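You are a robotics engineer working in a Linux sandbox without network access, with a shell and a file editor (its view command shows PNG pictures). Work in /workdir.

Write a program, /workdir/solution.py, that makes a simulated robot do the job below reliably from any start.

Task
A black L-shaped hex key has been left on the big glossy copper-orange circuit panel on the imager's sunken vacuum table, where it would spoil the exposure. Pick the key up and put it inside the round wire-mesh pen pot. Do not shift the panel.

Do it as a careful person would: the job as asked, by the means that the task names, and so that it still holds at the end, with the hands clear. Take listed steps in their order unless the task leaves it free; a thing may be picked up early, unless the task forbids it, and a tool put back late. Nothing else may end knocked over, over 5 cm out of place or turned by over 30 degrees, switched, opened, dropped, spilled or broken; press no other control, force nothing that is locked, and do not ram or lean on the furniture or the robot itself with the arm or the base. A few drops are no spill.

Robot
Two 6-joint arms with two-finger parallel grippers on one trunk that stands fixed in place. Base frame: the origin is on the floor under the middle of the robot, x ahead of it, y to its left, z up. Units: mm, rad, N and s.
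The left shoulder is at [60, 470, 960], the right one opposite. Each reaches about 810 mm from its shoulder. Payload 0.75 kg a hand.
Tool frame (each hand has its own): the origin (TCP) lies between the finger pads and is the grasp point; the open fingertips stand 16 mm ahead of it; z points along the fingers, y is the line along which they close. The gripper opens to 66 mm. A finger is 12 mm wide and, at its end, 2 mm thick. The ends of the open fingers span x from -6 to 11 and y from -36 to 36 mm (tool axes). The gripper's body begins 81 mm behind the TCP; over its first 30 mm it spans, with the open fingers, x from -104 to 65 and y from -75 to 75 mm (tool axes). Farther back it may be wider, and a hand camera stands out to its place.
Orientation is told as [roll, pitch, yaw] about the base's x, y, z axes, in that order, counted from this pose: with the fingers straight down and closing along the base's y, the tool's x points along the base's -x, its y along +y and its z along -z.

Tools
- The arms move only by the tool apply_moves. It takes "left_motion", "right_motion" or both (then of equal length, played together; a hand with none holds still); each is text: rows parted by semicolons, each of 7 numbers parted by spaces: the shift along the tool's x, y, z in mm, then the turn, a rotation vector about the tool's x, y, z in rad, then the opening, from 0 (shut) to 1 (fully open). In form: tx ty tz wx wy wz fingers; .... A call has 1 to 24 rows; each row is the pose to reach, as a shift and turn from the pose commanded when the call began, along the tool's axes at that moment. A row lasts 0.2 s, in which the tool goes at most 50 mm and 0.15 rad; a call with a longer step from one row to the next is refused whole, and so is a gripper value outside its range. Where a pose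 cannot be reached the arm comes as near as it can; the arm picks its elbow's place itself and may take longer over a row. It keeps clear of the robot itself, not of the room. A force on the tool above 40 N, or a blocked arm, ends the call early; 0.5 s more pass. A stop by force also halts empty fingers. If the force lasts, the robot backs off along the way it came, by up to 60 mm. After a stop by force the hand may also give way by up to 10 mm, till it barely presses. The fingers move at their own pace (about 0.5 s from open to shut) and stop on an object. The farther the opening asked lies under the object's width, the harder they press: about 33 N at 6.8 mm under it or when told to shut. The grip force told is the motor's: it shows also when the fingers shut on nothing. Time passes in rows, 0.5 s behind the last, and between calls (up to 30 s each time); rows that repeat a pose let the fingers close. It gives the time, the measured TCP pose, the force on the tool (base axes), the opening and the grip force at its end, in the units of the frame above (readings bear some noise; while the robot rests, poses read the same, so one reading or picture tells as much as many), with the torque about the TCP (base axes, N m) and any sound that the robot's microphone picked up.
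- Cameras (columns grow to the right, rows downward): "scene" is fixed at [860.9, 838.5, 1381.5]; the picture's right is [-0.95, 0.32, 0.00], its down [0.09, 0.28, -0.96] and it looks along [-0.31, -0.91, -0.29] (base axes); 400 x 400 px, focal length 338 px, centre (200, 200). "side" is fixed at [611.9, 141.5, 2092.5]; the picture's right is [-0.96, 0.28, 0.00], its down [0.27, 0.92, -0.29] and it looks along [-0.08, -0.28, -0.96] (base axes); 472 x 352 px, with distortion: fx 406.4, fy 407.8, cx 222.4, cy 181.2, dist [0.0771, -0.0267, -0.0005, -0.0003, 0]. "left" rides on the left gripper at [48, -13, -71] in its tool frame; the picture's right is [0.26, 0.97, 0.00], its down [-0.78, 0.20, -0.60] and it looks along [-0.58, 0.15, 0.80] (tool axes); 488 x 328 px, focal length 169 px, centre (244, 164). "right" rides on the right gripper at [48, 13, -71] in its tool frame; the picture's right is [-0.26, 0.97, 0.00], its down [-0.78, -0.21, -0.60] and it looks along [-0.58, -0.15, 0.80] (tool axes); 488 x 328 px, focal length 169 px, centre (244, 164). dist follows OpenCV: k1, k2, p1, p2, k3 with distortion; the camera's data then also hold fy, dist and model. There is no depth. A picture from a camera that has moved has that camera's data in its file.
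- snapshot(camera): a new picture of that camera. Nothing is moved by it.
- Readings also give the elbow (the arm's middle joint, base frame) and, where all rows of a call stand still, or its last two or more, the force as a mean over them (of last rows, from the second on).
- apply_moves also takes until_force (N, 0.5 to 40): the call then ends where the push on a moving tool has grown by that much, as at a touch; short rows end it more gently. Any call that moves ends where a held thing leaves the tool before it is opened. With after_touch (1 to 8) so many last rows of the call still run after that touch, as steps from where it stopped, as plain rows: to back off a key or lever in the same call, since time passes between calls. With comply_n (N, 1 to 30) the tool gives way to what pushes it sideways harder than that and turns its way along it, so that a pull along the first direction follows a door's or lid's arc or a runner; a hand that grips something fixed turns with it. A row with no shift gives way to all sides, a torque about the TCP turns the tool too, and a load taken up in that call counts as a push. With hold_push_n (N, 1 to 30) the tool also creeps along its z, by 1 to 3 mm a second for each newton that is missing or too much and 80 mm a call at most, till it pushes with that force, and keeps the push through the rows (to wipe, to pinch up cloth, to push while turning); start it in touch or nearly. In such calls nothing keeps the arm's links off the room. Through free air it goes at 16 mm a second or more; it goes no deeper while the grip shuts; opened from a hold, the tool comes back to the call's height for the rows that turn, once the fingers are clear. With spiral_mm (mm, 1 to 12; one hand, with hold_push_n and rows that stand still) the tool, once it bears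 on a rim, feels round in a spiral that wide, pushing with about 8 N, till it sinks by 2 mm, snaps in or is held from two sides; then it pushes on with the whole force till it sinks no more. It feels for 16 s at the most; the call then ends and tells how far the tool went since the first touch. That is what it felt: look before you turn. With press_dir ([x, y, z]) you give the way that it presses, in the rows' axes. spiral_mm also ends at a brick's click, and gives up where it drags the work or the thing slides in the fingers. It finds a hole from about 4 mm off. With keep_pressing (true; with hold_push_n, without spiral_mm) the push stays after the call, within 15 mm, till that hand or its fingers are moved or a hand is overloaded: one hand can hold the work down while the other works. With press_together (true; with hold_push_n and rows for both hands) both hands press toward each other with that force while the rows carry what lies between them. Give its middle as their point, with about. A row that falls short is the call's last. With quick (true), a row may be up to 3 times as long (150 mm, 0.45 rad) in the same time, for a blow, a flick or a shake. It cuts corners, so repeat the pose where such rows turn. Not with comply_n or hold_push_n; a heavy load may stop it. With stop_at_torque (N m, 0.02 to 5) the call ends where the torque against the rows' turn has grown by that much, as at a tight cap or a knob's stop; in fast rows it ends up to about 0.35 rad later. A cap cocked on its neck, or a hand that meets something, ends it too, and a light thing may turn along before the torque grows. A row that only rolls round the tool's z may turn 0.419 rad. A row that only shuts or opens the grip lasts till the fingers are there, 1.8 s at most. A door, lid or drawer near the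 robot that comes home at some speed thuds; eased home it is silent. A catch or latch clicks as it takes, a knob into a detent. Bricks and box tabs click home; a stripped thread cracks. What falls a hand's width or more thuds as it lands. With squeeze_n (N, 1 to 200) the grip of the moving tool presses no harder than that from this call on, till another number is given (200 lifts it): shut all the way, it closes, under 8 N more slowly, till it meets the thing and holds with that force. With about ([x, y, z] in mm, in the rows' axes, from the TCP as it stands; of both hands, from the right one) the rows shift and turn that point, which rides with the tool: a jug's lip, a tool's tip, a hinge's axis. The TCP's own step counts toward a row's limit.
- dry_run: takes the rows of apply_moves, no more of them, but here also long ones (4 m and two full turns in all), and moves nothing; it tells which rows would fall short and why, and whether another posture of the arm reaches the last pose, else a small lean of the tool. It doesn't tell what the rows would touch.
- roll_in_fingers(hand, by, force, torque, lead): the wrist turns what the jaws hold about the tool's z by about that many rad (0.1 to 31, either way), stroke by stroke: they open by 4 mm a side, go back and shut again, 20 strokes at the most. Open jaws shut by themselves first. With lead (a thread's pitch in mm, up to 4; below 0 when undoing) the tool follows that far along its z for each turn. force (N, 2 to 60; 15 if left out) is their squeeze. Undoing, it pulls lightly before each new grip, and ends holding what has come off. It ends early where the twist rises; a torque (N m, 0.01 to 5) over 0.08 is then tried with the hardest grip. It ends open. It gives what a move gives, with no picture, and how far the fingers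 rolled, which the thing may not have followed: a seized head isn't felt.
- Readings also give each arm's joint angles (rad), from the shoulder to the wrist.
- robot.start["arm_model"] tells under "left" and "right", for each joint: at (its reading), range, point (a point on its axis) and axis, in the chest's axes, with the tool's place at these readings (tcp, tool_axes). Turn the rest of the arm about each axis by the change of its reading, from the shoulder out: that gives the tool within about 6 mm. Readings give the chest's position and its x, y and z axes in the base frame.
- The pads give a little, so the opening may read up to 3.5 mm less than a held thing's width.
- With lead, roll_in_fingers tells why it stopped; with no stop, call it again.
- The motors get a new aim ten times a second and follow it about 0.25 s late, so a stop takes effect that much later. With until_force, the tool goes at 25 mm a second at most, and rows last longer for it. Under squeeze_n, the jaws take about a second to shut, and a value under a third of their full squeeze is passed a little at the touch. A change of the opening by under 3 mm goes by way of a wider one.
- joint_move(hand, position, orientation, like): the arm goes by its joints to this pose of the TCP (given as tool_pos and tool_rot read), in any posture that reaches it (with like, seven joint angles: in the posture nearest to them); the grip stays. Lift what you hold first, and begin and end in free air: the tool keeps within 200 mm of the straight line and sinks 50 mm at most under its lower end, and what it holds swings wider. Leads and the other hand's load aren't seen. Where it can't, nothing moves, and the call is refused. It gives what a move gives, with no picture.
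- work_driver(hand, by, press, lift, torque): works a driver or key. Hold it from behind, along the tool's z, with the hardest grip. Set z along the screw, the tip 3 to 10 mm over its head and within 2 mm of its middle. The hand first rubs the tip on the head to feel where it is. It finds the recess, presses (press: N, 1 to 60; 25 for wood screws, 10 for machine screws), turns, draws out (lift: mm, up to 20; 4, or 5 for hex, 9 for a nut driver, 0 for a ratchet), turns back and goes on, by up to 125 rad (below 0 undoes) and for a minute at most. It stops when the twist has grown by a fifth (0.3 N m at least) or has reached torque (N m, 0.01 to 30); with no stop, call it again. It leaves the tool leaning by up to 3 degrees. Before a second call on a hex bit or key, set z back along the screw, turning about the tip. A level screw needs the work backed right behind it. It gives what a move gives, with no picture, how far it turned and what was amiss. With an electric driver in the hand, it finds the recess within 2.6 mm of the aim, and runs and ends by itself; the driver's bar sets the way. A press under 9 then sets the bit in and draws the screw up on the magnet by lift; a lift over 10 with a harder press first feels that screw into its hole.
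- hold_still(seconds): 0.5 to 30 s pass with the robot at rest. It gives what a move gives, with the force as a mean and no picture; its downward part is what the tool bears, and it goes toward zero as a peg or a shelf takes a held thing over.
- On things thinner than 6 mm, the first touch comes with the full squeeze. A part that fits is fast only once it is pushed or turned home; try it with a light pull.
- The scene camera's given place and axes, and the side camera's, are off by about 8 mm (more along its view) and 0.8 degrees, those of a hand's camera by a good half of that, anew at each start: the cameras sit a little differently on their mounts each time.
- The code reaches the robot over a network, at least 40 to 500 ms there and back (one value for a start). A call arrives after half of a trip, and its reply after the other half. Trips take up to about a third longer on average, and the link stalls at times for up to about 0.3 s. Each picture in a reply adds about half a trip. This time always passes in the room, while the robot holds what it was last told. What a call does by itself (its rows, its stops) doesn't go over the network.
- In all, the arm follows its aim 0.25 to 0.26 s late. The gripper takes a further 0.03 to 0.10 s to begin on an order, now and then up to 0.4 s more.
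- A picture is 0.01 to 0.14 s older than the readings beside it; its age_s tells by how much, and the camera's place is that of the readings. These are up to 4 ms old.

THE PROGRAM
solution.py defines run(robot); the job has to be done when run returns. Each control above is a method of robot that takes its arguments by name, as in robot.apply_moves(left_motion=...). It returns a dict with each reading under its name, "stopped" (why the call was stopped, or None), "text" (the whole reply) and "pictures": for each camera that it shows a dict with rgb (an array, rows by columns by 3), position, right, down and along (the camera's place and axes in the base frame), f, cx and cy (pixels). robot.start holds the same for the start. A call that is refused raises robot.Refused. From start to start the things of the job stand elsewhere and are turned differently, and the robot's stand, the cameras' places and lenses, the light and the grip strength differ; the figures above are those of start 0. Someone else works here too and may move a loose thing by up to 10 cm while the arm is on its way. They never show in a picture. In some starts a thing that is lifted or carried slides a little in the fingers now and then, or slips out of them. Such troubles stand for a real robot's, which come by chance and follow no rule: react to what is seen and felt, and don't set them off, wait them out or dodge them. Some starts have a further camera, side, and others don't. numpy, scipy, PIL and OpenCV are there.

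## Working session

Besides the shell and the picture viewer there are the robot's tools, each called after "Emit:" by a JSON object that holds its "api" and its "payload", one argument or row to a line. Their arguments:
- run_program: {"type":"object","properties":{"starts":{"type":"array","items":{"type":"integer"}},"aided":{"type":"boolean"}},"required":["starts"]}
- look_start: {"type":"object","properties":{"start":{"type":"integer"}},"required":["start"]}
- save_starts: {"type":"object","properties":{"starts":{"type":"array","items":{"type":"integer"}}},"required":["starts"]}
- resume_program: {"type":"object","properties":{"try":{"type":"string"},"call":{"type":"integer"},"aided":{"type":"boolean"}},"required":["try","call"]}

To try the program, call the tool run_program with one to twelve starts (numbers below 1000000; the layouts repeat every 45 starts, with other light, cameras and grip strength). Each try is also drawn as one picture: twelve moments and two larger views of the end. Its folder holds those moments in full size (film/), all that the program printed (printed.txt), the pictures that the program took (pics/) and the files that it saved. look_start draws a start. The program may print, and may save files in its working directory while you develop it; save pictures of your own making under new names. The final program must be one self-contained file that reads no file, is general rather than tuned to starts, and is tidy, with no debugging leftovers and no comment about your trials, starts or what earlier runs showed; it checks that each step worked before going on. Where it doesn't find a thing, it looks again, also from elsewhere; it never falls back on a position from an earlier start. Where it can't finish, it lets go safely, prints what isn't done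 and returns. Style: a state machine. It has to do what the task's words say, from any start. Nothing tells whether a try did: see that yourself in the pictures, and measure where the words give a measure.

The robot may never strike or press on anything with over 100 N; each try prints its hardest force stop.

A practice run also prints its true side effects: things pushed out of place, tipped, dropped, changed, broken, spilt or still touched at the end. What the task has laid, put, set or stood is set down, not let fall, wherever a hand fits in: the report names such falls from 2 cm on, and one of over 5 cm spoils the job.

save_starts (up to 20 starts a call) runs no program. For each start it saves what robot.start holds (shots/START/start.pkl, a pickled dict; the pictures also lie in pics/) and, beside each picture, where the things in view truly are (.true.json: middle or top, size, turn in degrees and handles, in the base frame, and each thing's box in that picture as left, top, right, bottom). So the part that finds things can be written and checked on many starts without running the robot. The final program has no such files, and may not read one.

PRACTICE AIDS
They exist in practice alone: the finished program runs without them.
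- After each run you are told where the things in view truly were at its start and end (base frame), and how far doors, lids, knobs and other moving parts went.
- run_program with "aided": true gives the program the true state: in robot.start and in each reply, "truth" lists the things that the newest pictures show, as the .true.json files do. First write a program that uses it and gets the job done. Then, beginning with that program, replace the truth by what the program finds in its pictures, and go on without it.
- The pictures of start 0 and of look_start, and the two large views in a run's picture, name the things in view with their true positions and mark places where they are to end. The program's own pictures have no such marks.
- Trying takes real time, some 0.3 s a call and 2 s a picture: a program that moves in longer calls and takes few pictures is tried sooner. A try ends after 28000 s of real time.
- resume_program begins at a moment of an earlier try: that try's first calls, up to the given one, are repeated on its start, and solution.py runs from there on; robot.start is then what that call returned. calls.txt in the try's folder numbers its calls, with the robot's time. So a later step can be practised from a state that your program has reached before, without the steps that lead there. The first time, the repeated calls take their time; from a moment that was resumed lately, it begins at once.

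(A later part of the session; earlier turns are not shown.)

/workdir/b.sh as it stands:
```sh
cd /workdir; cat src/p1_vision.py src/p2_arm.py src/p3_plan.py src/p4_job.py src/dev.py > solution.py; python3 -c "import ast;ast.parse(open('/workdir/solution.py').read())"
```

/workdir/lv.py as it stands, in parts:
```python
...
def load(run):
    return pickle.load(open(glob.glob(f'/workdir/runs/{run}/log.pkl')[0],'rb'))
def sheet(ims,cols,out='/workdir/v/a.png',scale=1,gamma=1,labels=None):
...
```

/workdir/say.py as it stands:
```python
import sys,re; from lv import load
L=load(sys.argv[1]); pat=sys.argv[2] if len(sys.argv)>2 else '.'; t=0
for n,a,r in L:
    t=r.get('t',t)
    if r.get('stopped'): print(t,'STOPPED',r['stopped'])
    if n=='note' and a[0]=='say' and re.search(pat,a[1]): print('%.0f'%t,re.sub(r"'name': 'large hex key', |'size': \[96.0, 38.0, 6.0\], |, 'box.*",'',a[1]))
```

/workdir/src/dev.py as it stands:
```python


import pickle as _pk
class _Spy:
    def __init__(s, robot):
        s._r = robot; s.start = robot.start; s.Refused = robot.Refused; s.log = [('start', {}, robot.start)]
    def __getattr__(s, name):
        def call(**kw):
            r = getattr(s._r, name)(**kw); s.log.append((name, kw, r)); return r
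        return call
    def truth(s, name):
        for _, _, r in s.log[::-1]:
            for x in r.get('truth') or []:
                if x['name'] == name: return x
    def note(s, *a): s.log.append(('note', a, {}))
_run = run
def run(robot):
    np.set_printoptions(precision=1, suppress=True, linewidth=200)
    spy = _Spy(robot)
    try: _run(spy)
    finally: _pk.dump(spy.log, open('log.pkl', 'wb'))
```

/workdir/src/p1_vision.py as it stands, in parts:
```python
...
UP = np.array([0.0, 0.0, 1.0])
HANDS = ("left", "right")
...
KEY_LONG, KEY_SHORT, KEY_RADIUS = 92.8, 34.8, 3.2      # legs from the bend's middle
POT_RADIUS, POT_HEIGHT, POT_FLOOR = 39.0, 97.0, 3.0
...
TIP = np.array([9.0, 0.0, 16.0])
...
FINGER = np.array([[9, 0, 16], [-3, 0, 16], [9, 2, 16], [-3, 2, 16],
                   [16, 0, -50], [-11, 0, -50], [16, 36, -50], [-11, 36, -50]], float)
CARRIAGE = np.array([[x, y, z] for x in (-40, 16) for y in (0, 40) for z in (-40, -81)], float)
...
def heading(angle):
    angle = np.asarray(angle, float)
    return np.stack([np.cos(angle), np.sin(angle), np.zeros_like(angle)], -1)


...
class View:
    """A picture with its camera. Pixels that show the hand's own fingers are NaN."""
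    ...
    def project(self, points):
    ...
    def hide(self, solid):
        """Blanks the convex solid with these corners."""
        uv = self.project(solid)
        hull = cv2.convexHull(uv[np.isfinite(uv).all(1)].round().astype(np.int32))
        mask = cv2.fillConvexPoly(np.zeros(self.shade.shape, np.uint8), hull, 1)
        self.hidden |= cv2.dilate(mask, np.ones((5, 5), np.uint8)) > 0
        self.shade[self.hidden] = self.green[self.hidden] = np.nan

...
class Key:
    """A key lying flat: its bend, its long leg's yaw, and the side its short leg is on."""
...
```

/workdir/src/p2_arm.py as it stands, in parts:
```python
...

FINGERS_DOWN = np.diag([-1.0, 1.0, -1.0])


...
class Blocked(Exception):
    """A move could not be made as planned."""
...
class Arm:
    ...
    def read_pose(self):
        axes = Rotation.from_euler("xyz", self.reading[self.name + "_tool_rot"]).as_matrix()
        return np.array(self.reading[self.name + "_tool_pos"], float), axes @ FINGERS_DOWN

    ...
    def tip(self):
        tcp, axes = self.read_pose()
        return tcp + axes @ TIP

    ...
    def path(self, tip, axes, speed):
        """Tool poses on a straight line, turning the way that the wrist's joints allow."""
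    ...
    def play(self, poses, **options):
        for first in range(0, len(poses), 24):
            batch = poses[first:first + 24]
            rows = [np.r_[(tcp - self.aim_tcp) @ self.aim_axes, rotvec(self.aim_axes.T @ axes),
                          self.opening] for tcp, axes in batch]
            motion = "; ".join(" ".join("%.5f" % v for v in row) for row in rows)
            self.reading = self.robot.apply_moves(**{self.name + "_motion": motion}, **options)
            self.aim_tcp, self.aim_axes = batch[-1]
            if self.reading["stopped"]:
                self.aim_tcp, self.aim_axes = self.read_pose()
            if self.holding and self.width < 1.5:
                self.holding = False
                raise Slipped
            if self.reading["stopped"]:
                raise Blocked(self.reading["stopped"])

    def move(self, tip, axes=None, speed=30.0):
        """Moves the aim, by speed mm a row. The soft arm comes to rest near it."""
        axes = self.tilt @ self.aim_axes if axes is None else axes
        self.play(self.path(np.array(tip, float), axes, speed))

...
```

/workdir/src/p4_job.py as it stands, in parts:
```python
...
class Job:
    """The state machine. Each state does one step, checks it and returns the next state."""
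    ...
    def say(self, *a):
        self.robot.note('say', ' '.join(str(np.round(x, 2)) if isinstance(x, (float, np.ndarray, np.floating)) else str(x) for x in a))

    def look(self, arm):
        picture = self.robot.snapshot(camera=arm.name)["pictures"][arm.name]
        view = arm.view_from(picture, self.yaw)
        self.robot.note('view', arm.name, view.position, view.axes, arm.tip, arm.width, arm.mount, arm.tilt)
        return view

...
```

```bash
cd /workdir; cat > vw.py <<'E'
import sys; sys.path.insert(0,'src')
from p1_vision import *; from lv import *
def views(run):
    L=load(run); out=[];t=0
    for i,(n,a,r) in enumerate(L):
        t=r.get('t',t)
        if n=='snapshot':
            v=View(r['pictures'][a['camera']]); e=dict(v=v,cam=a['camera'],t=t,truth={x['name']:x for x in r.get('truth') or []},marks=[],pic=r['pictures'][a['camera']]); out.append(e)
        if n=='note' and a[0] in('view','sview'):
            if a[0]=='sview': e=[o for o in out if o['pic']['rgb'] is a[8]['rgb']][0]
            v=e['v']; e.update(tip=a[4],width=a[5],mount=a[6],tilt=a[7],kind=a[0])
            v.position=a[6] if a[6] is not None else np.array([48,13 if a[1]=='right' else -13,-70.]); s=1 if a[1]=='left' else -1
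            c0=L[0][2]; R=Rotation.from_euler('xyz',c0[a[1]+'_tool_rot']).as_matrix()@np.diag([-1.,1,-1]); v.axes=R.T@View(c0['pictures'][a[1]]).axes
            for side in(-1,1):
                for solid in(FINGER,CARRIAGE): v.hide((solid+[0,max(a[5],0)/2,0])*[1,side,1])
            v.position,v.axes=a[2],a[3]
        if n=='note' and a[0] in('key','pot'): e['marks'].append(a)
    return out
def draw(e,S=1,marks=None):
    v=e['v'];im=cv2.resize(v.rgb.astype('uint8'),None,fx=S,fy=S,interpolation=cv2.INTER_CUBIC)
    def line(X,c):
        uv=(v.project(X)+.5)*S-.5; uv=uv[np.isfinite(uv).all(1)]
        if len(uv): cv2.polylines(im,[(uv*8).clip(-1e6,1e6).astype(np.int32)],False,c,1,cv2.LINE_AA,3)
    for a in (e['marks'] if marks is None else marks):
        if a[0]=='key':
            k=Key(a[1],a[2],a[3]); line([k.bend+k.long_way*KEY_LONG,k.bend,k.bend+k.short_way*KEY_SHORT],(0,255,255))
        else:
            for h in(2,POT_HEIGHT): line(a[1]+UP*h+POT_RADIUS*heading(np.linspace(0,6.3,50)),(0,160,255))
    return im
if __name__=='__main__':
    V=views(sys.argv[1]); t0,t1=float(sys.argv[2]),float(sys.argv[3]); rows=int(sys.argv[4]) if len(sys.argv)>4 else 328
    V=[e for e in V if t0<=e['t']<=t1 and (rows>=328 or e['cam'] in HANDS)]
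    sheet([draw(e)[:rows if e['cam'] in HANDS else 400] for e in V],4,labels=['%s %.0f'%(e['cam'],e['t']) for e in V])
E
python3 vw.py '005_*' 14 90 190
```

```text
(no output)
```

View /workdir/v/a.png

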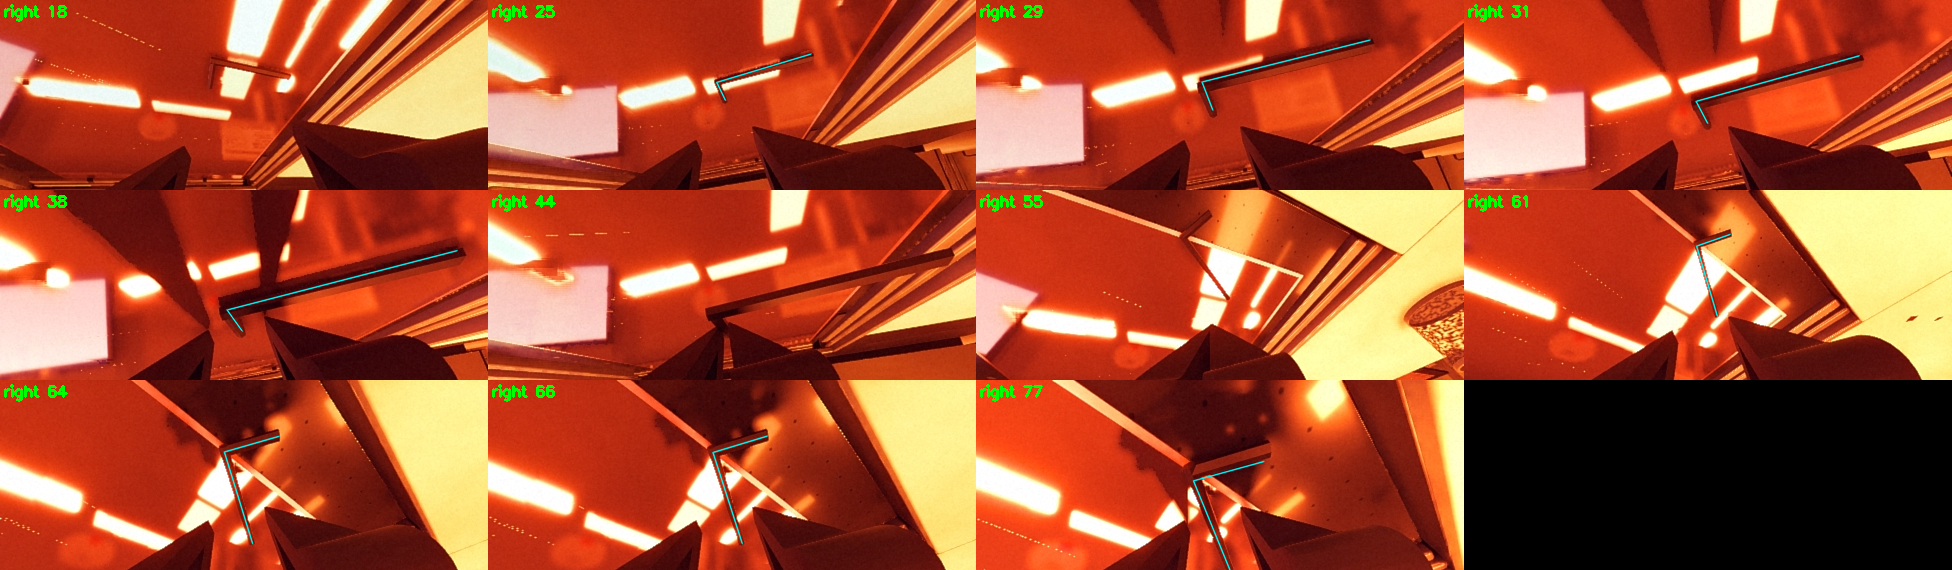

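```bash
cd /workdir; python3 - <<'E'
s=open('src/p2_arm.py').read()
s=s.replace('''            if self.reading["stopped"]:
                self.aim_tcp, self.aim_axes = self.read_pose()
            if self.holding and self.width < 1.5:
                self.holding = False
                raise Slipped
            if self.reading["stopped"]:
                raise Blocked(self.reading["stopped"])
''','''            stopped = self.reading["stopped"] or ""
            if stopped:
                self.aim_tcp, self.aim_axes = self.read_pose()
            if self.holding and (self.width < EMPTY_WIDTH or "left the tool" in stopped):
                self.holding = False
                raise Slipped
            if "left the tool" in stopped:
                return self.play(poses[-1:], **options) if len(poses) < 4 else self.move(
                    poses[-1][0] + poses[-1][1] @ TIP, self.tilt @ poses[-1][1], 20)
            if stopped:
                raise Blocked(stopped)
''')
s=s.replace('FINGERS_DOWN = np.diag([-1.0, 1.0, -1.0])','FINGERS_DOWN = np.diag([-1.0, 1.0, -1.0])\nEMPTY_WIDTH = 1.5')
open('src/p2_arm.py','w').write(s)
E
cat > src/e2.py <<'E'
_ld=Job.lay_down
def lay(self):
    arm=self.grasp.arm
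    if not hasattr(self,'did'):
        self.did=1
        for i in range(4):
            arm.reading=self.robot.hold_still(seconds=6); self.look(arm)
            t=self.robot.truth('large hex key')
            self.say('hold',arm.width,np.array(t['centre'])-arm.tip,t['yaw'],t['tilt'],arm.tip[2])
    return _ld(self)
Job.lay_down=lay
E
cat src/p1_vision.py src/p2_arm.py src/p3_plan.py src/p4_job.py src/e2.py src/dev.py > solution.py
```

```text
(no output)
```

Emit:
{"api": "run_program", "payload": {
  "starts": [0,1,6,12],
  "aided": true
}}

```text
start 0: the program ran to its end; ended at 295 s after 201 calls; force stops 0; side effects: none; picture: runs/006_start0/film.png
truly, at the start (base frame, mm): large hex key middle [650.0, -130.0, 877.0], turned -90.0 degrees; pen pot middle [495.0, 189.0, 949.0], turned -92.0 degrees; circuit panel middle [794.0, -260.0, 873.0], turned -90.0 degrees; cordless mouse middle [448.0, -770.0, 920.0], turned -96.0 degrees; vacuum switch middle [350.0, -720.0, 801.0], turned to 0.0 degrees (shut 0.0, open 90.0); hard mouse mat middle [456.0, -797.0, 901.0], turned -89.0 degrees
truly, at the end (base frame, mm): large hex key middle [511.0, 176.0, 951.0], turned 158.0 degrees; pen pot middle [494.0, 188.0, 949.0], turned -93.0 degrees; circuit panel middle [794.0, -260.0, 873.0], turned -90.0 degrees; cordless mouse middle [448.0, -770.0, 920.0], turned -96.0 degrees; hard mouse mat middle [456.0, -797.0, 901.0], turned -89.0 degrees; vacuum switch middle [350.0, -720.0, 801.0], turned to 0.0 degrees (shut 0.0, open 90.0)
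truly, parts that move: vacuum switch turns from 0 (shut) to 90 (open) degrees: 0 at the start, 0 to 0 on the way, 0 at the end; vacuum table slides from 0 (shut) to 760 (open) mm: 0 at the start, 0 to 0 on the way, 0 at the end

start 1: the program ran to its end; ended at 200 s after 122 calls; force stops 0; side effects: none; picture: runs/006_start1/film.png
truly, at the start (base frame, mm): large hex key middle [582.0, -130.0, 877.0], turned -90.0 degrees; pen pot middle [440.0, 212.0, 949.0], turned -36.0 degrees; circuit panel middle [726.0, -260.0, 873.0], turned -90.0 degrees; cordless mouse middle [348.0, -770.0, 920.0], turned -96.0 degrees; hard mouse mat middle [356.0, -797.0, 901.0], turned -89.0 degrees; vacuum switch middle [250.0, -720.0, 801.0], turned to 0.0 degrees (shut 0.0, open 90.0)
truly, at the end (base frame, mm): large hex key middle [434.0, 200.0, 951.0], turned 59.0 degrees; pen pot middle [440.0, 212.0, 949.0], turned -36.0 degrees; circuit panel middle [726.0, -260.0, 873.0], turned -90.0 degrees; cordless mouse middle [348.0, -770.0, 920.0], turned -96.0 degrees; hard mouse mat middle [356.0, -797.0, 901.0], turned -89.0 degrees
truly, parts that move: vacuum switch turns from 0 (shut) to 90 (open) degrees: 0 at the start, 0 to 0 on the way, 0 at the end; vacuum table slides from 0 (shut) to 760 (open) mm: 0 at the start, 0 to 0 on the way, 0 at the end

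start 6: the program crashed; ended at 52 s after 46 calls; force stops 0; side effects: none; picture: runs/006_start6/film.png
truly, at the start (base frame, mm): large hex key middle [547.0, -199.0, 878.0], turned -90.0 degrees; pen pot middle [472.0, 134.0, 949.0], turned 71.0 degrees; circuit panel middle [691.0, -329.0, 874.0], turned -90.0 degrees
truly, at the end (base frame, mm): large hex key middle [484.0, -151.0, 878.0], turned -90.0 degrees; pen pot middle [472.0, 134.0, 949.0], turned 71.0 degrees; circuit panel middle [692.0, -329.0, 874.0], turned -90.0 degrees; vacuum table middle [713.0, -275.0, 851.0], slid to 0.0 (shut 0.0, open 760.0)
truly, parts that move: vacuum switch turns from 0 (shut) to 90 (open) degrees: 0 at the start, 0 to 0 on the way, 0 at the end; vacuum table slides from 0 (shut) to 760 (open) mm: 0 at the start, 0 to 0 on the way, 0 at the end
Traceback (most recent call last):
  File "solution.py", line 1032, in run
    try: _run(spy)
         ~~~~^^^^^
  File "solution.py", line 1001, in run
    Job(robot).run()
    ~~~~~~~~~~~~~~^^
  File "solution.py", line 992, in run
    state = state()
  File "solution.py", line 883, in choose_grasp
    raise GiveUp("no hand can take the key where it lies")
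<run_path>.GiveUp: no hand can take the key where it lies

start 12: the program crashed; ended at 25 s after 16 calls; force stops 0; side effects: none; picture: runs/006_start12/film.png
truly, at the start (base frame, mm): large hex key middle [597.0, -125.0, 878.0], turned -90.0 degrees; pen pot middle [475.0, 125.0, 950.0], turned 51.0 degrees; circuit panel middle [741.0, -255.0, 874.0], turned -90.0 degrees
truly, at the end (base frame, mm): large hex key middle [597.0, -125.0, 878.0], turned -90.0 degrees; pen pot middle [475.0, 125.0, 950.0], turned 51.0 degrees; circuit panel middle [741.0, -255.0, 874.0], turned -90.0 degrees; vacuum table middle [763.0, -225.0, 851.0], slid to 0.0 (shut 0.0, open 760.0)
truly, parts that move: vacuum switch turns from 0 (shut) to 90 (open) degrees: 0 at the start, 0 to 0 on the way, 0 at the end; vacuum table slides from 0 (shut) to 760 (open) mm: 0 at the start, 0 to 0 on the way, 0 at the end
Traceback (most recent call last):
  File "solution.py", line 1032, in run
    try: _run(spy)
         ~~~~^^^^^
  File "solution.py", line 1001, in run
    Job(robot).run()
    ~~~~~~~~~~~~~~^^
  File "solution.py", line 992, in run
    state = state()
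  File "solution.py", line 883, in choose_grasp
    raise GiveUp("no hand can take the key where it lies")
<run_path>.GiveUp: no hand can take the key where it lies
```

```bash
cd /workdir; for s in 0 1 6 12; do echo == $s; python3 say.py "006_start$s" 'hold|slip|lifted|grasp [lr]|relay|laid|carried|stand|in pot|width|at touch'; done
```

```text
== 0
18 grasp right False 1 43.0 False
40 at touch [ 2.3 -0.8  4.2] key [ 0.6 -1.2  0.6] 0.39 [-0.4 -0.9 -0.8]
42 width 4.8 32.8
47 lifted [ 655.8 -184.9  933.6] 4.8 {'centre': [645.0, -133.0, 941.0], 'yaw': -88.0, 'tilt': 3, 'foot_top_z': [935.0, 946.0]}
54 hold 4.8 [-10.6  52.3   7. ] -88.0 3 938.98
61 hold 4.8 [-11.   52.6   7.3] -88.0 3 942.7
68 hold 4.8 [-11.2  52.4   6.8] -88.0 2 945.21
75 hold 4.8 [-11.1  52.2   6.8] -88.0 2 947.22
75 relay [ 390.  -180.   903.2] 93.31 40.0
96 laid [-5.2  1.3 -3.3] 0.03 0.98 {'centre': [394.0, -121.0, 903.0], 'yaw': -86.0, 'tilt': 0, 'foot_top_z': [900.0, 906.0]}
96 grasp left True -1 45.0 True
124 grasp right True 1 10.0 False
145 at touch [0.5 1.1 1.7] key [ 0.7 -0.8  0.1] 0.99 [ 0.1 -0.6  0.1]
147 width 4.8 33.2
149 lifted [ 377.2 -226.   927.6] 4.7 {'centre': [391.0, -204.0, 922.0], 'yaw': -80.0, 'tilt': 9, 'foot_top_z': [911.0, 933.0]}
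149 relay [ 390.  -160.   903.2] 85.18 40.0
167 laid [-2.2 -0.8 -0.8] -0.03 0.69 {'centre': [408.0, -114.0, 903.0], 'yaw': -95.0, 'tilt': 0, 'foot_top_z': [900.0, 906.0]}
167 grasp left True -1 45.0 True
195 at touch [-0.1 -0.8  3.9] key [-0.9 -0.3  0.3] 0.68 [-0.5  0.  -0.2]
197 width 4.8 33.3
200 lifted [398.3 -84.  932. ] 4.8 {'centre': [409.0, -112.0, 927.0], 'yaw': -95.0, 'tilt': 2, 'foot_top_z': [923.0, 932.0]}
200 stand [20.9  2.9 84.2] 12.57 z [ 0.5  0.1 -0.8]
202.7 STOPPED stopped in row 8 (left hand): the held thing left the tool; the commanded pose is now the measured one
203 slipped
214 grasp left True -1 45.0 True
243 at touch [-0.2 -0.9  4.5] key [-0.3  0.4  0.7] 0.64 [-1.1 -0.5  0. ]
245 width 4.8 33.3
248 lifted [394.9 -62.4 931.5] 4.7 {'centre': [405.0, -90.0, 925.0], 'yaw': -94.0, 'tilt': 3, 'foot_top_z': [920.0, 930.0]}
248 stand [20.9  2.9 84.2] 12.57 z [ 0.5  0.1 -0.8]
257 carried [ 460.   202.4 1106.7] 4.7 {'centre': [455.0, 192.0, 1077.0], 'yaw': 118.0, 'tilt': 81, 'foot_top_z': [1026.0, 1128.0]}
276 in pot [-1.7  2.   6.5] 4.8 {'centre': [508.0, 180.0, 954.0], 'yaw': 127.0, 'tilt': 81, 'foot_top_z': [904.0, 1004.0]}
== 1
20 grasp right False 1 40.0 False
39 grasp right False 1 49.0 False
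62 at touch [ 2.3 -0.9  1.1] key [ 6.3 -1.8 -1.2] 0.33 [-0.8 -0.3  0.7]
64 width 4.8 33.4
69 lifted [ 635.1 -150.3  934.6] 4.8 {'centre': [640.0, -96.0, 940.0], 'yaw': -102.0, 'tilt': 3, 'foot_top_z': [935.0, 946.0]}
76 hold 4.8 [ 4.2 53.6  5.4] -102.0 3 939.6
83 hold 4.8 [ 4.8 53.5  4.9] -102.0 3 943.11
91 hold 4.8 [ 4.7 53.5  5.8] -102.0 3 945.22
98 hold 4.8 [ 4.8 53.4  5.6] -102.0 3 947.42
98 relay [440.   90.  903.2] 168.61 40.0
121 laid [-0.3  6.1 -0. ] -0.02 0.99 {'centre': [398.0, 127.0, 903.0], 'yaw': -14.0, 'tilt': 0, 'foot_top_z': [900.0, 906.0]}
121 grasp left True -1 45.0 True
149 at touch [ 0.2 -0.1  3. ] key [ 3.3  1.2 -0.8] 0.68 [ 0.1 -0.6 -0.5]
152 width 4.8 33.2
154 lifted [362.8 119.7 931.3] 4.8 {'centre': [395.0, 131.0, 933.0], 'yaw': -14.0, 'tilt': 1, 'foot_top_z': [929.0, 938.0]}
154 stand [  2.9 -20.9  84.2] 12.57 z [ 0.1 -0.5 -0.8]
163 carried [ 458.9  244.3 1122.7] 4.8 {'centre': [451.0, 256.0, 1094.0], 'yaw': 35.0, 'tilt': 77, 'foot_top_z': [1043.0, 1144.0]}
182 in pot [-0.3  0.2  2.1] 4.8 {'centre': [435.0, 202.0, 954.0], 'yaw': 41.0, 'tilt': 76, 'foot_top_z': [904.0, 1004.0]}
== 6
20 grasp right True 1 10.0 False
40 at touch [-0.8  1.   1.5] key [-16.2  -0.2   4.2] 0.15 [ 0.6 -0.   0.5]
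42 width 0.0 16.3
== 12
```

```bash
cd /workdir; cat > a8.py <<'E'
from vw import *
ims=[];lab=[]
for run,t0 in(('006_start1',135),):
    for e in views(run):
        if e['t']>=t0 and e['cam']=='left': ims.append(draw(e)[:260]);lab.append('%.0f'%e['t'])
e=views('006_start0')[-1]; ims.append(draw(e)[:260]);lab.append('end0')
sheet(ims[-12:],4,labels=lab[-12:])
E
python3 a8.py
```

```text
(no output)
```

View /workdir/v/a.png

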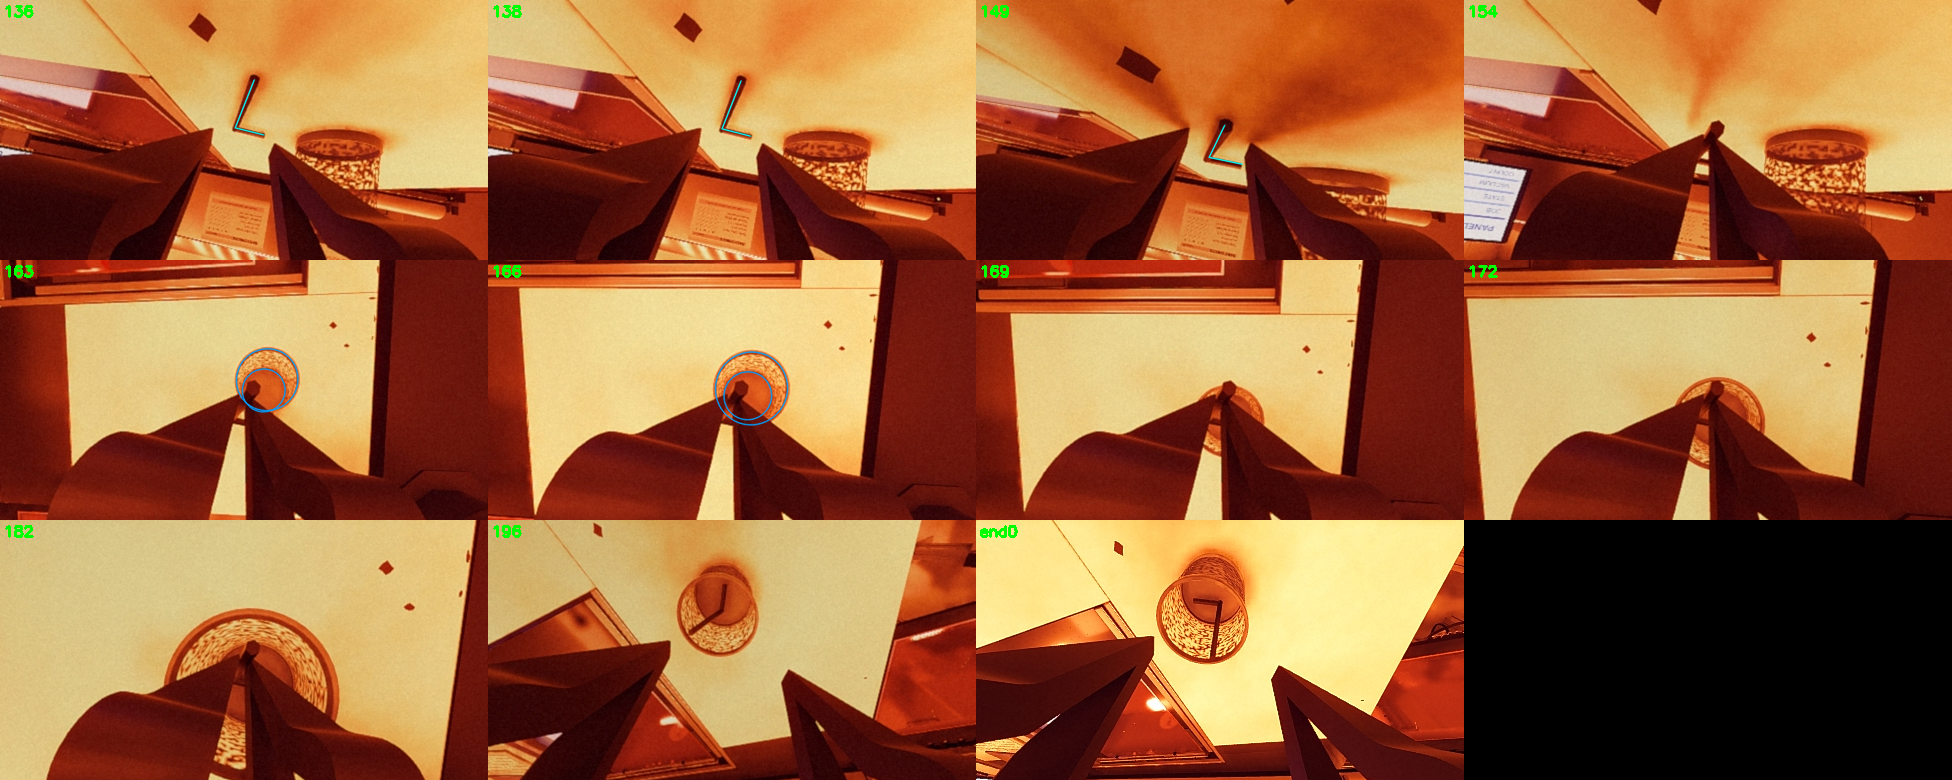

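```bash
cd /workdir && cat b.sh && cat src/p1_vision.py
```

```text
cd /workdir; cat src/p1_vision.py src/p2_arm.py src/p3_plan.py src/p4_job.py src/dev.py > solution.py; python3 -c "import ast;ast.parse(open('/workdir/solution.py').read())"
"""Moves the hex key from the circuit panel into the mesh pen pot.

The key is longer than the pot is wide, and often no single arm reaches both. So one
hand lifts the key off the panel and lays it on the counter; the hand nearer to the pot
takes it by the end of its long leg, turns it upright and stands it in the pot.

Units are mm, rad, N and s, in the robot's base frame.
"""
from dataclasses import dataclass, replace

import cv2
import numpy as np
from scipy.ndimage import distance_transform_edt
from scipy.optimize import least_squares
from scipy.spatial.transform import Rotation, Slerp

UP = np.array([0.0, 0.0, 1.0])
HANDS = ("left", "right")

# The station and its things. Heights are first guesses that sight and touch correct.
PANEL_Z, COUNTER_Z = 874.0, 900.0
KEY_LONG, KEY_SHORT, KEY_RADIUS = 92.8, 34.8, 3.2      # legs from the bend's middle
POT_RADIUS, POT_HEIGHT, POT_FLOOR = 39.0, 97.0, 3.0
WORKSPACE = (180.0, 900.0, -620.0, 620.0)              # x from, x to, y from, y to

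# The gripper, in tool axes. TIP lies between the fingertips' corners on the camera's side.
TIP = np.array([9.0, 0.0, 16.0])
FULL_WIDTH = 66.0
FINGER = np.array([[9, 0, 16], [-3, 0, 16], [9, 2, 16], [-3, 2, 16],
                   [16, 0, -50], [-11, 0, -50], [16, 36, -50], [-11, 36, -50]], float)
CARRIAGE = np.array([[x, y, z] for x in (-40, 16) for y in (0, 40) for z in (-40, -81)], float)
BODY = np.array([[x, y, z] for x in (-104, -50, 10, 65) for y in (-75, -25, 25, 75)
                 for z in (-81, -111)]
                + [[x, y, z] for x in (-45, 45) for y in (-45, 45) for z in (-155, -200, -240)], float)


def unit(v):
    return v / np.linalg.norm(v, axis=-1, keepdims=True)


def turn(rotvec):
    return Rotation.from_rotvec(rotvec).as_matrix()


def rotvec(matrix):
    return Rotation.from_matrix(matrix).as_rotvec()


def heading(angle):
    angle = np.asarray(angle, float)
    return np.stack([np.cos(angle), np.sin(angle), np.zeros_like(angle)], -1)


def sample(image, uv):
    """Bilinear values of an image at pixel positions; NaN outside it."""
    flat = np.nan_to_num(uv.reshape(-1, 2), nan=-9.0).clip(-9, 9999).astype(np.float32)
    count = len(flat)
    grid = np.resize(flat, (-(-count // 1000), 1000, 2))
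    values = cv2.remap(image, grid, None, cv2.INTER_LINEAR, borderValue=np.nan)
    return values.ravel()[:count].reshape(uv.shape[:-1])


def climb(score, mean, spread, rounds=9, batch=900):
    """Maximises score(parameter rows, blur) by the cross-entropy method, coarse to fine."""
    rng = np.random.default_rng(0)
    cov = spread.T @ spread
    for step in range(rounds):
        rows = rng.multivariate_normal(mean, cov, batch)
        rows[0] = mean
        values = score(rows, max(0.0, 1.0 - step / (rounds - 3)))
        elite = rows[np.argsort(-values)[:batch // 16]]
        mean, cov = elite.mean(0), 1.2 * np.cov(elite.T) + 0.05 * cov
    return mean


# ---------------------------------------------------------------------------- cameras

class View:
    """A picture with its camera. Pixels that show the hand's own fingers are NaN."""

    def __init__(self, picture):
        self.rgb = picture["rgb"].astype(np.float32)
        self.position = np.array(picture["position"], float)
        axes = np.stack([picture["right"], picture["down"], picture["along"]], 1)
        self.axes = Rotation.from_matrix(axes).as_matrix()
        self.focal = np.array([picture["f"], picture.get("fy", picture["f"])], float)
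        self.centre = np.array([picture["cx"], picture["cy"]], float) - 0.5
        self.dist = np.array(picture.get("dist", np.zeros(5)), float)
        self.shade = np.log(cv2.GaussianBlur(self.rgb.sum(2), (0, 0), 0.6) + 20)
        self.green = cv2.GaussianBlur(self.rgb[..., 1], (0, 0), 1.0)
        self.hidden = np.zeros(self.shade.shape, bool)

    def project(self, points):
        v = (np.asarray(points, float) - self.position) @ self.axes
        depth = np.where(v[..., 2] > 5, v[..., 2], np.nan)
        x, y = v[..., 0] / depth, v[..., 1] / depth
        if self.dist.any():
            k1, k2, p1, p2, k3 = self.dist
            r2 = np.where(x * x + y * y < 1.5, x * x + y * y, np.nan)
            gain = 1 + r2 * (k1 + r2 * (k2 + r2 * k3))
            x, y = (x * gain + 2 * p1 * x * y + p2 * (r2 + 2 * x * x),
                    y * gain + p1 * (r2 + 2 * y * y) + 2 * p2 * x * y)
        return np.stack([x, y], -1) * self.focal + self.centre

    def rays(self, uv):
        xy = (np.asarray(uv, float) - self.centre) / self.focal
        if self.dist.any():
            xy = cv2.undistortPoints(xy[:, None], np.eye(3), self.dist)[:, 0]
        return unit(np.c_[xy, np.ones(len(xy))]) @ self.axes.T

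    def hide(self, solid):
        """Blanks the convex solid with these corners."""
        uv = self.project(solid)
        hull = cv2.convexHull(uv[np.isfinite(uv).all(1)].round().astype(np.int32))
        mask = cv2.fillConvexPoly(np.zeros(self.shade.shape, np.uint8), hull, 1)
        self.hidden |= cv2.dilate(mask, np.ones((5, 5), np.uint8)) > 0
        self.shade[self.hidden] = self.green[self.hidden] = np.nan

    def edge_planes(self):
        """Normals of the planes through the camera and each straight edge, and edge lengths."""
        grey = self.rgb[..., :2].mean(2).astype(np.uint8)
        found = cv2.createLineSegmentDetector(cv2.LSD_REFINE_STD).detect(grey)[0]
        ends = np.zeros((0, 2, 2)) if found is None else found.reshape(-1, 2, 2)
        length = np.linalg.norm(ends[:, 1] - ends[:, 0], axis=1)
        column, row = ends.mean(1).astype(int).T
        keep = (length > 14) & ~self.hidden[row, column]
        if not keep.any():
            return np.zeros((0, 3)), length[keep]
        return unit(np.cross(self.rays(ends[keep, 0]), self.rays(ends[keep, 1]))), length[keep]


def room_yaw(view):
    """The direction of the room's walls and furniture, within a quarter turn."""
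    normals, length = view.edge_planes()
    angles = np.radians(np.arange(-45, 45, 0.25))
    miss = np.minimum(np.abs(heading(angles) @ normals.T),
                      np.abs(heading(angles + np.pi / 2) @ normals.T))
    return angles[(np.minimum(length, 80) * np.exp(-0.5 * (miss / 0.02) ** 2)).sum(1).argmax()]


def tilt_error(view, yaw, reach, doubt):
    """The turn that lines the picture's straight edges up with the room's three axes.

    It is searched within reach of none, and is held back by the prior spread doubt
    wherever the edges leave it open.
    """
    normals, length = view.edge_planes()
    room = turn(UP * yaw)
    normals = normals @ room
    noise = np.hypot(0.004, 0.35 / length)
    steps = np.arange(-reach, reach + 1e-6, 0.022)
    grid = np.stack(np.meshgrid(steps, steps, steps), -1).reshape(-1, 3)
    miss = np.abs(turn(grid) @ normals.T).min(1)
    votes = (np.minimum(length, 80) * np.exp(-0.5 * (miss / np.hypot(noise, 0.012)) ** 2)).sum(1)
    error = turn(grid[(votes - 20 * (grid ** 2).sum(1) / doubt ** 2).argmax()])
    for step in range(12):
        turned = normals @ error.T
        axis = np.abs(turned).argmin(1)
        miss = turned[np.arange(len(turned)), axis]
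        slope = np.cross(turned, np.eye(3)[axis])
        scale = np.hypot(noise, 0.012 * 0.6 ** step)
        weight = 1 / (scale * (1 + (miss / scale / 1.5) ** 2)) ** 2
        matrix = (slope.T * weight) @ slope + np.eye(3) / doubt ** 2
        pull = slope.T @ (weight * miss) + rotvec(error) / doubt ** 2
        error = turn(-np.linalg.solve(matrix, pull)) @ error
    return room @ error @ room.T


def mount_from_fingertips(view):
    """The camera's true place in tool axes, from the open fingertips, or None.

    The view's camera has to be given in tool axes.
    """
    tips = np.array([TIP + [0, side * FULL_WIDTH / 2, 0] for side in (-1, 1)])
    steps = np.arange(-26, 26.1, 0.5)
    shifts = np.stack(np.meshgrid(steps, steps), -1)
    seen = []
    for tip, side in zip(tips, (-1, 1)):
        apex = view.project(tip)
        edges = unit(view.project(tip + np.array([[-5, 0, 0], [1, 5 * side, -10]])) - apex)
        fit = 1.0
        for edge, other in (edges, edges[::-1]):
            out = np.array([-edge[1], edge[0]])
            out *= -1.2 * np.sign(out @ other)
            spots = apex + shifts + edge * np.arange(2, 11, 1.5)[:, None, None, None]
            step = sample(view.shade, spots + out) - sample(view.shade, spots - out)
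            fit = fit * np.tanh(step / 0.8).mean(0).clip(0)
        if np.nanmax(fit) < 0.2:
            return None
        seen.append(apex + shifts.reshape(-1, 2)[np.nanargmax(fit)])
    result = least_squares(lambda d: (view.project(tips - d) - seen).ravel(), np.zeros(3))
    if np.abs(result.fun).max() > 1.5 or np.linalg.norm(result.x) > 20:
        return None
    return view.position + result.x


def ground_grid(box, cell, z):
    x, y = np.meshgrid(np.arange(box[0], box[1], cell), np.arange(box[2], box[3], cell),
                       indexing="ij")
    return np.stack([x, y, np.full_like(x, z)], -1)


def box_around(point, reach):
    return (point[0] - reach, point[0] + reach, point[1] - reach, point[1] + reach)


def peaks(score, count, apart):
    """Indices of the highest separate peaks of a map."""
    score = np.nan_to_num(score, nan=-9.0).astype(np.float32)
    top = cv2.dilate(score, np.ones((2 * apart + 1,) * 2, np.uint8))
    spots = np.argwhere((score >= top) & (score > 0))
    return [tuple(spot) for spot in spots[np.argsort(-score[tuple(spots.T)])[:count]]]


# ---------------------------------------------------------------------------- the key

@dataclass
class Key:
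    """A key lying flat: its bend, its long leg's yaw, and the side its short leg is on."""
    bend: np.ndarray
    yaw: float
    side: int
    score: float = 0.0

    @property
    def long_way(self):
        return heading(self.yaw)

    @property
    def short_way(self):
        return heading(self.yaw + self.side * np.pi / 2)

    @property
    def middle(self):
        return self.bend + self.long_way * 45 + self.short_way * 10

    def points(self):
        return self.bend + np.vstack([np.linspace(0, KEY_LONG, 6)[:, None] * self.long_way,
                                      np.linspace(17, KEY_SHORT, 2)[:, None] * self.short_way])


def outline_contrast(view, bend, long_way, short_way, blur):
    """How much darker than its surroundings each part of the key's outline is.

    Takes rows of poses. Gives, for each, a value between -1 and 1 for both sides of each
    half of the long leg, both sides of the short leg, and the three ends (NaN if unseen).
    """
    def contrast(points, way, mode):
        ray = points - view.position
        pixel = np.linalg.norm(ray, axis=-1, keepdims=True) / view.focal[0]
        ray = unit(ray)
        if mode == "end":
            facing = (way * ray).sum(-1, keepdims=True)
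            out, edge = unit(way - facing * ray), KEY_RADIUS * np.abs(facing)
        else:
            out, edge = mode * unit(np.cross(way, ray)), KEY_RADIUS
        gap = pixel * (1.3 + 2.2 * blur)
        inner = edge - gap if mode == "end" else np.maximum(edge - gap, 0)
        step = (sample(view.shade, view.project(points + out * (edge + gap)))
                - sample(view.shade, view.project(points + out * inner)))
        values = np.tanh(step / 0.3)
        seen = np.isfinite(values).sum(1)
        return np.where(seen * 2 >= values.shape[1], np.nansum(values, 1) / seen.clip(1), np.nan)

    def along(way, start, stop, count):
        return bend[:, None] + way[:, None] * np.linspace(start, stop, count)[:, None]

    legs = ((long_way, 8, 48, 7), (long_way, 52, KEY_LONG - 2, 7), (short_way, 9, KEY_SHORT - 2, 6))
    parts = [contrast(along(*leg), leg[0][:, None], side) for leg in legs for side in (-1, 1)]
    for way, length in ((long_way, KEY_LONG), (short_way, KEY_SHORT), (-long_way, KEY_RADIUS)):
        parts.append(contrast(along(way, length, length, 1), way[:, None], "end"))
    return np.stack(parts, 1)


OUTLINE_WEIGHTS = np.array([1, 1, 1, 1, 1, 1, 0.8, 0.6, 0.6]) / 8.0


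def outline_score(parts):
    """One figure for a fit: a key has to show all of its parts, not only most."""
    parts = np.nan_to_num(parts, nan=0.1)
    groups = np.r_[parts[:6].reshape(3, 2).mean(1), parts[6:8].mean()]
    return float(0.6 * parts @ OUTLINE_WEIGHTS + 0.4 * groups.min())


def fit_key(view, guess, shift=5.0, height_doubt=4.0):
    """Refines a lying key's pose, its height too, on its outline in the picture."""
    def contrasts(rows, blur):
        return outline_contrast(view, rows[:, :3], heading(rows[:, 3]),
                                heading(rows[:, 3] + guess.side * np.pi / 2), blur)

    def score(rows, blur):
        fit = np.nan_to_num(contrasts(rows, blur), nan=0.1) @ OUTLINE_WEIGHTS
        return fit - 0.004 * ((rows[:, 2] - guess.bend[2]) / height_doubt) ** 2

    ray = guess.middle - view.position
    swing = np.r_[-45 * heading(guess.yaw + np.pi / 2), 1]
    spread = np.array([[shift, 0, 0, 0], [0, shift, 0, 0],
                       np.r_[ray / ray[2], 0] * height_doubt, swing * 0.06])
    best = climb(score, np.r_[guess.bend, guess.yaw], spread)
    return Key(best[:3], best[3], guess.side, outline_score(contrasts(best[None], 0.0)[0]))


def search_key(view, z, box, count=5):
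    """Fits of the most key-like dark shapes that lie on the level z, best first."""
    cell = 2.0
    ground = ground_grid(box, cell, z + KEY_RADIUS)
    uv = view.project(ground)
    shade = np.nan_to_num(view.shade, nan=0.0)
    pixel = np.linalg.norm(ground - view.position, axis=-1) / view.focal[0]
    dark = np.zeros(pixel.shape, np.float32)
    for size in (21, 13, 7):
        disc = cv2.getStructuringElement(cv2.MORPH_ELLIPSE, (size, size))
        thin = np.where(view.hidden, np.nan, cv2.morphologyEx(shade, cv2.MORPH_BLACKHAT, disc))
        dark = np.where((size == 21) | (13 / pixel < size), np.tanh(sample(thin, uv) / 0.3), dark)
    dark = np.nan_to_num(dark, nan=0.1).astype(np.float32)

    def mean_along(start, stop):
        kernel = np.zeros((61, 61), np.float32)
        a, b = (np.round((p[1::-1] / cell + 30) * 16).astype(int).tolist() for p in (start, stop))
        kernel = cv2.line(kernel.astype(np.uint8), a, b, 255, 1, cv2.LINE_AA, 4).astype(np.float32)
        return kernel / kernel.sum()

    best, pose = np.full(dark.shape, -9.0), np.zeros(dark.shape + (2,))
    for yaw in np.radians(np.arange(0, 360, 6)):
        u, v = heading(yaw), heading(yaw + np.pi / 2)
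        bend = -45 * u

        def ridge(start, stop, across):
            flanks = sum(mean_along(start + s * across, stop + s * across) for s in (-12, 12))
            return cv2.filter2D(dark, -1, mean_along(start, stop) - 0.5 * flanks)

        long_leg = np.minimum(ridge(bend, 0 * u, v), ridge(0 * u, 45 * u, v))
        beyond = cv2.filter2D(dark, -1, mean_along(54 * u, 59 * u) + mean_along(-59 * u, -55 * u))
        for side in (-1, 1):
            short_leg = ridge(bend + side * 10 * v, bend + side * 32 * v, u)
            value = long_leg + 0.5 * short_leg + np.minimum(long_leg, short_leg) - 0.3 * beyond
            better = value > best
            best[better], pose[better] = value[better], (yaw, side)
    guesses = [Key(ground[i] - 45 * heading(pose[i][0]), pose[i][0], int(pose[i][1]))
               for i in peaks(best, count, 8)]
    return sorted((fit_key(view, guess) for guess in guesses), key=lambda key: -key.score)


# ---------------------------------------------------------------------------- the pot

@dataclass
class Pot:
    base: np.ndarray
    score: float = 0.0

    @property
    def mouth(self):
        return self.base + UP * POT_HEIGHT


def pot_contrast(view, bases, blur, count=36):
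    """For rows of places: how clearly the rim shows as a ring and the floor as a dark disc."""
    ways = heading(np.arange(count) * 2 * np.pi / count)
    results = []
    for height, radius in ((POT_HEIGHT, POT_RADIUS), (2.0, POT_RADIUS - 0.5)):
        ring = bases[:, None] + UP * height + ways * radius
        uv = view.project(ring)
        tangent = unit(view.project(ring + np.cross(UP, ways)) - uv)
        out = np.stack([-tangent[..., 1], tangent[..., 0]], -1)
        out *= np.sign((out * (view.project(ring + ways) - uv)).sum(-1, keepdims=True))
        wire = 1.8 * view.focal[0] / np.linalg.norm(ring - view.position, axis=-1, keepdims=True)
        out *= wire + 1.3 + 2.0 * blur
        inner, middle, outer = (sample(view.shade, uv + s * out) for s in (-1, 0, 1))
        step = (inner + outer) / 2 - middle if height > 50 else outer - (inner + middle) / 2
        values = np.tanh(step / 0.3)
        seen = np.isfinite(values).sum(1)
        results.append(np.nansum(values, 1) / seen.clip(0.6 * count))
    return np.stack(results, 1)


def fit_pot(view, guess, shift=6.0, height_doubt=5.0):
    def score(rows, blur):
        fit = pot_contrast(view, rows, blur, 60) @ [0.6, 0.4]
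        return fit - 0.004 * ((rows[:, 2] - guess[2]) / height_doubt) ** 2

    ray = guess + UP * 50 - view.position
    spread = np.array([[shift, 0, 0], [0, shift, 0], ray / ray[2] * height_doubt])
    base = climb(score, guess, spread, batch=500)
    parts = pot_contrast(view, base[None], 0.0, 60)[0]
    return Pot(base, float(0.5 * parts.mean() + 0.5 * parts.min()))


def search_pot(view, box, count=4):
    """Fits of the most pot-like shapes that stand on the counter, best first."""
    ground = ground_grid(box, 5.0, COUNTER_Z)
    parts = np.vstack([pot_contrast(view, row, 0.6, 24) for row in ground])
    score = (parts.mean(1) + parts.min(1)).reshape(ground.shape[:2])
    return sorted((fit_pot(view, ground[i]) for i in peaks(score, count, 6)),
                  key=lambda pot: -pot.score)
```

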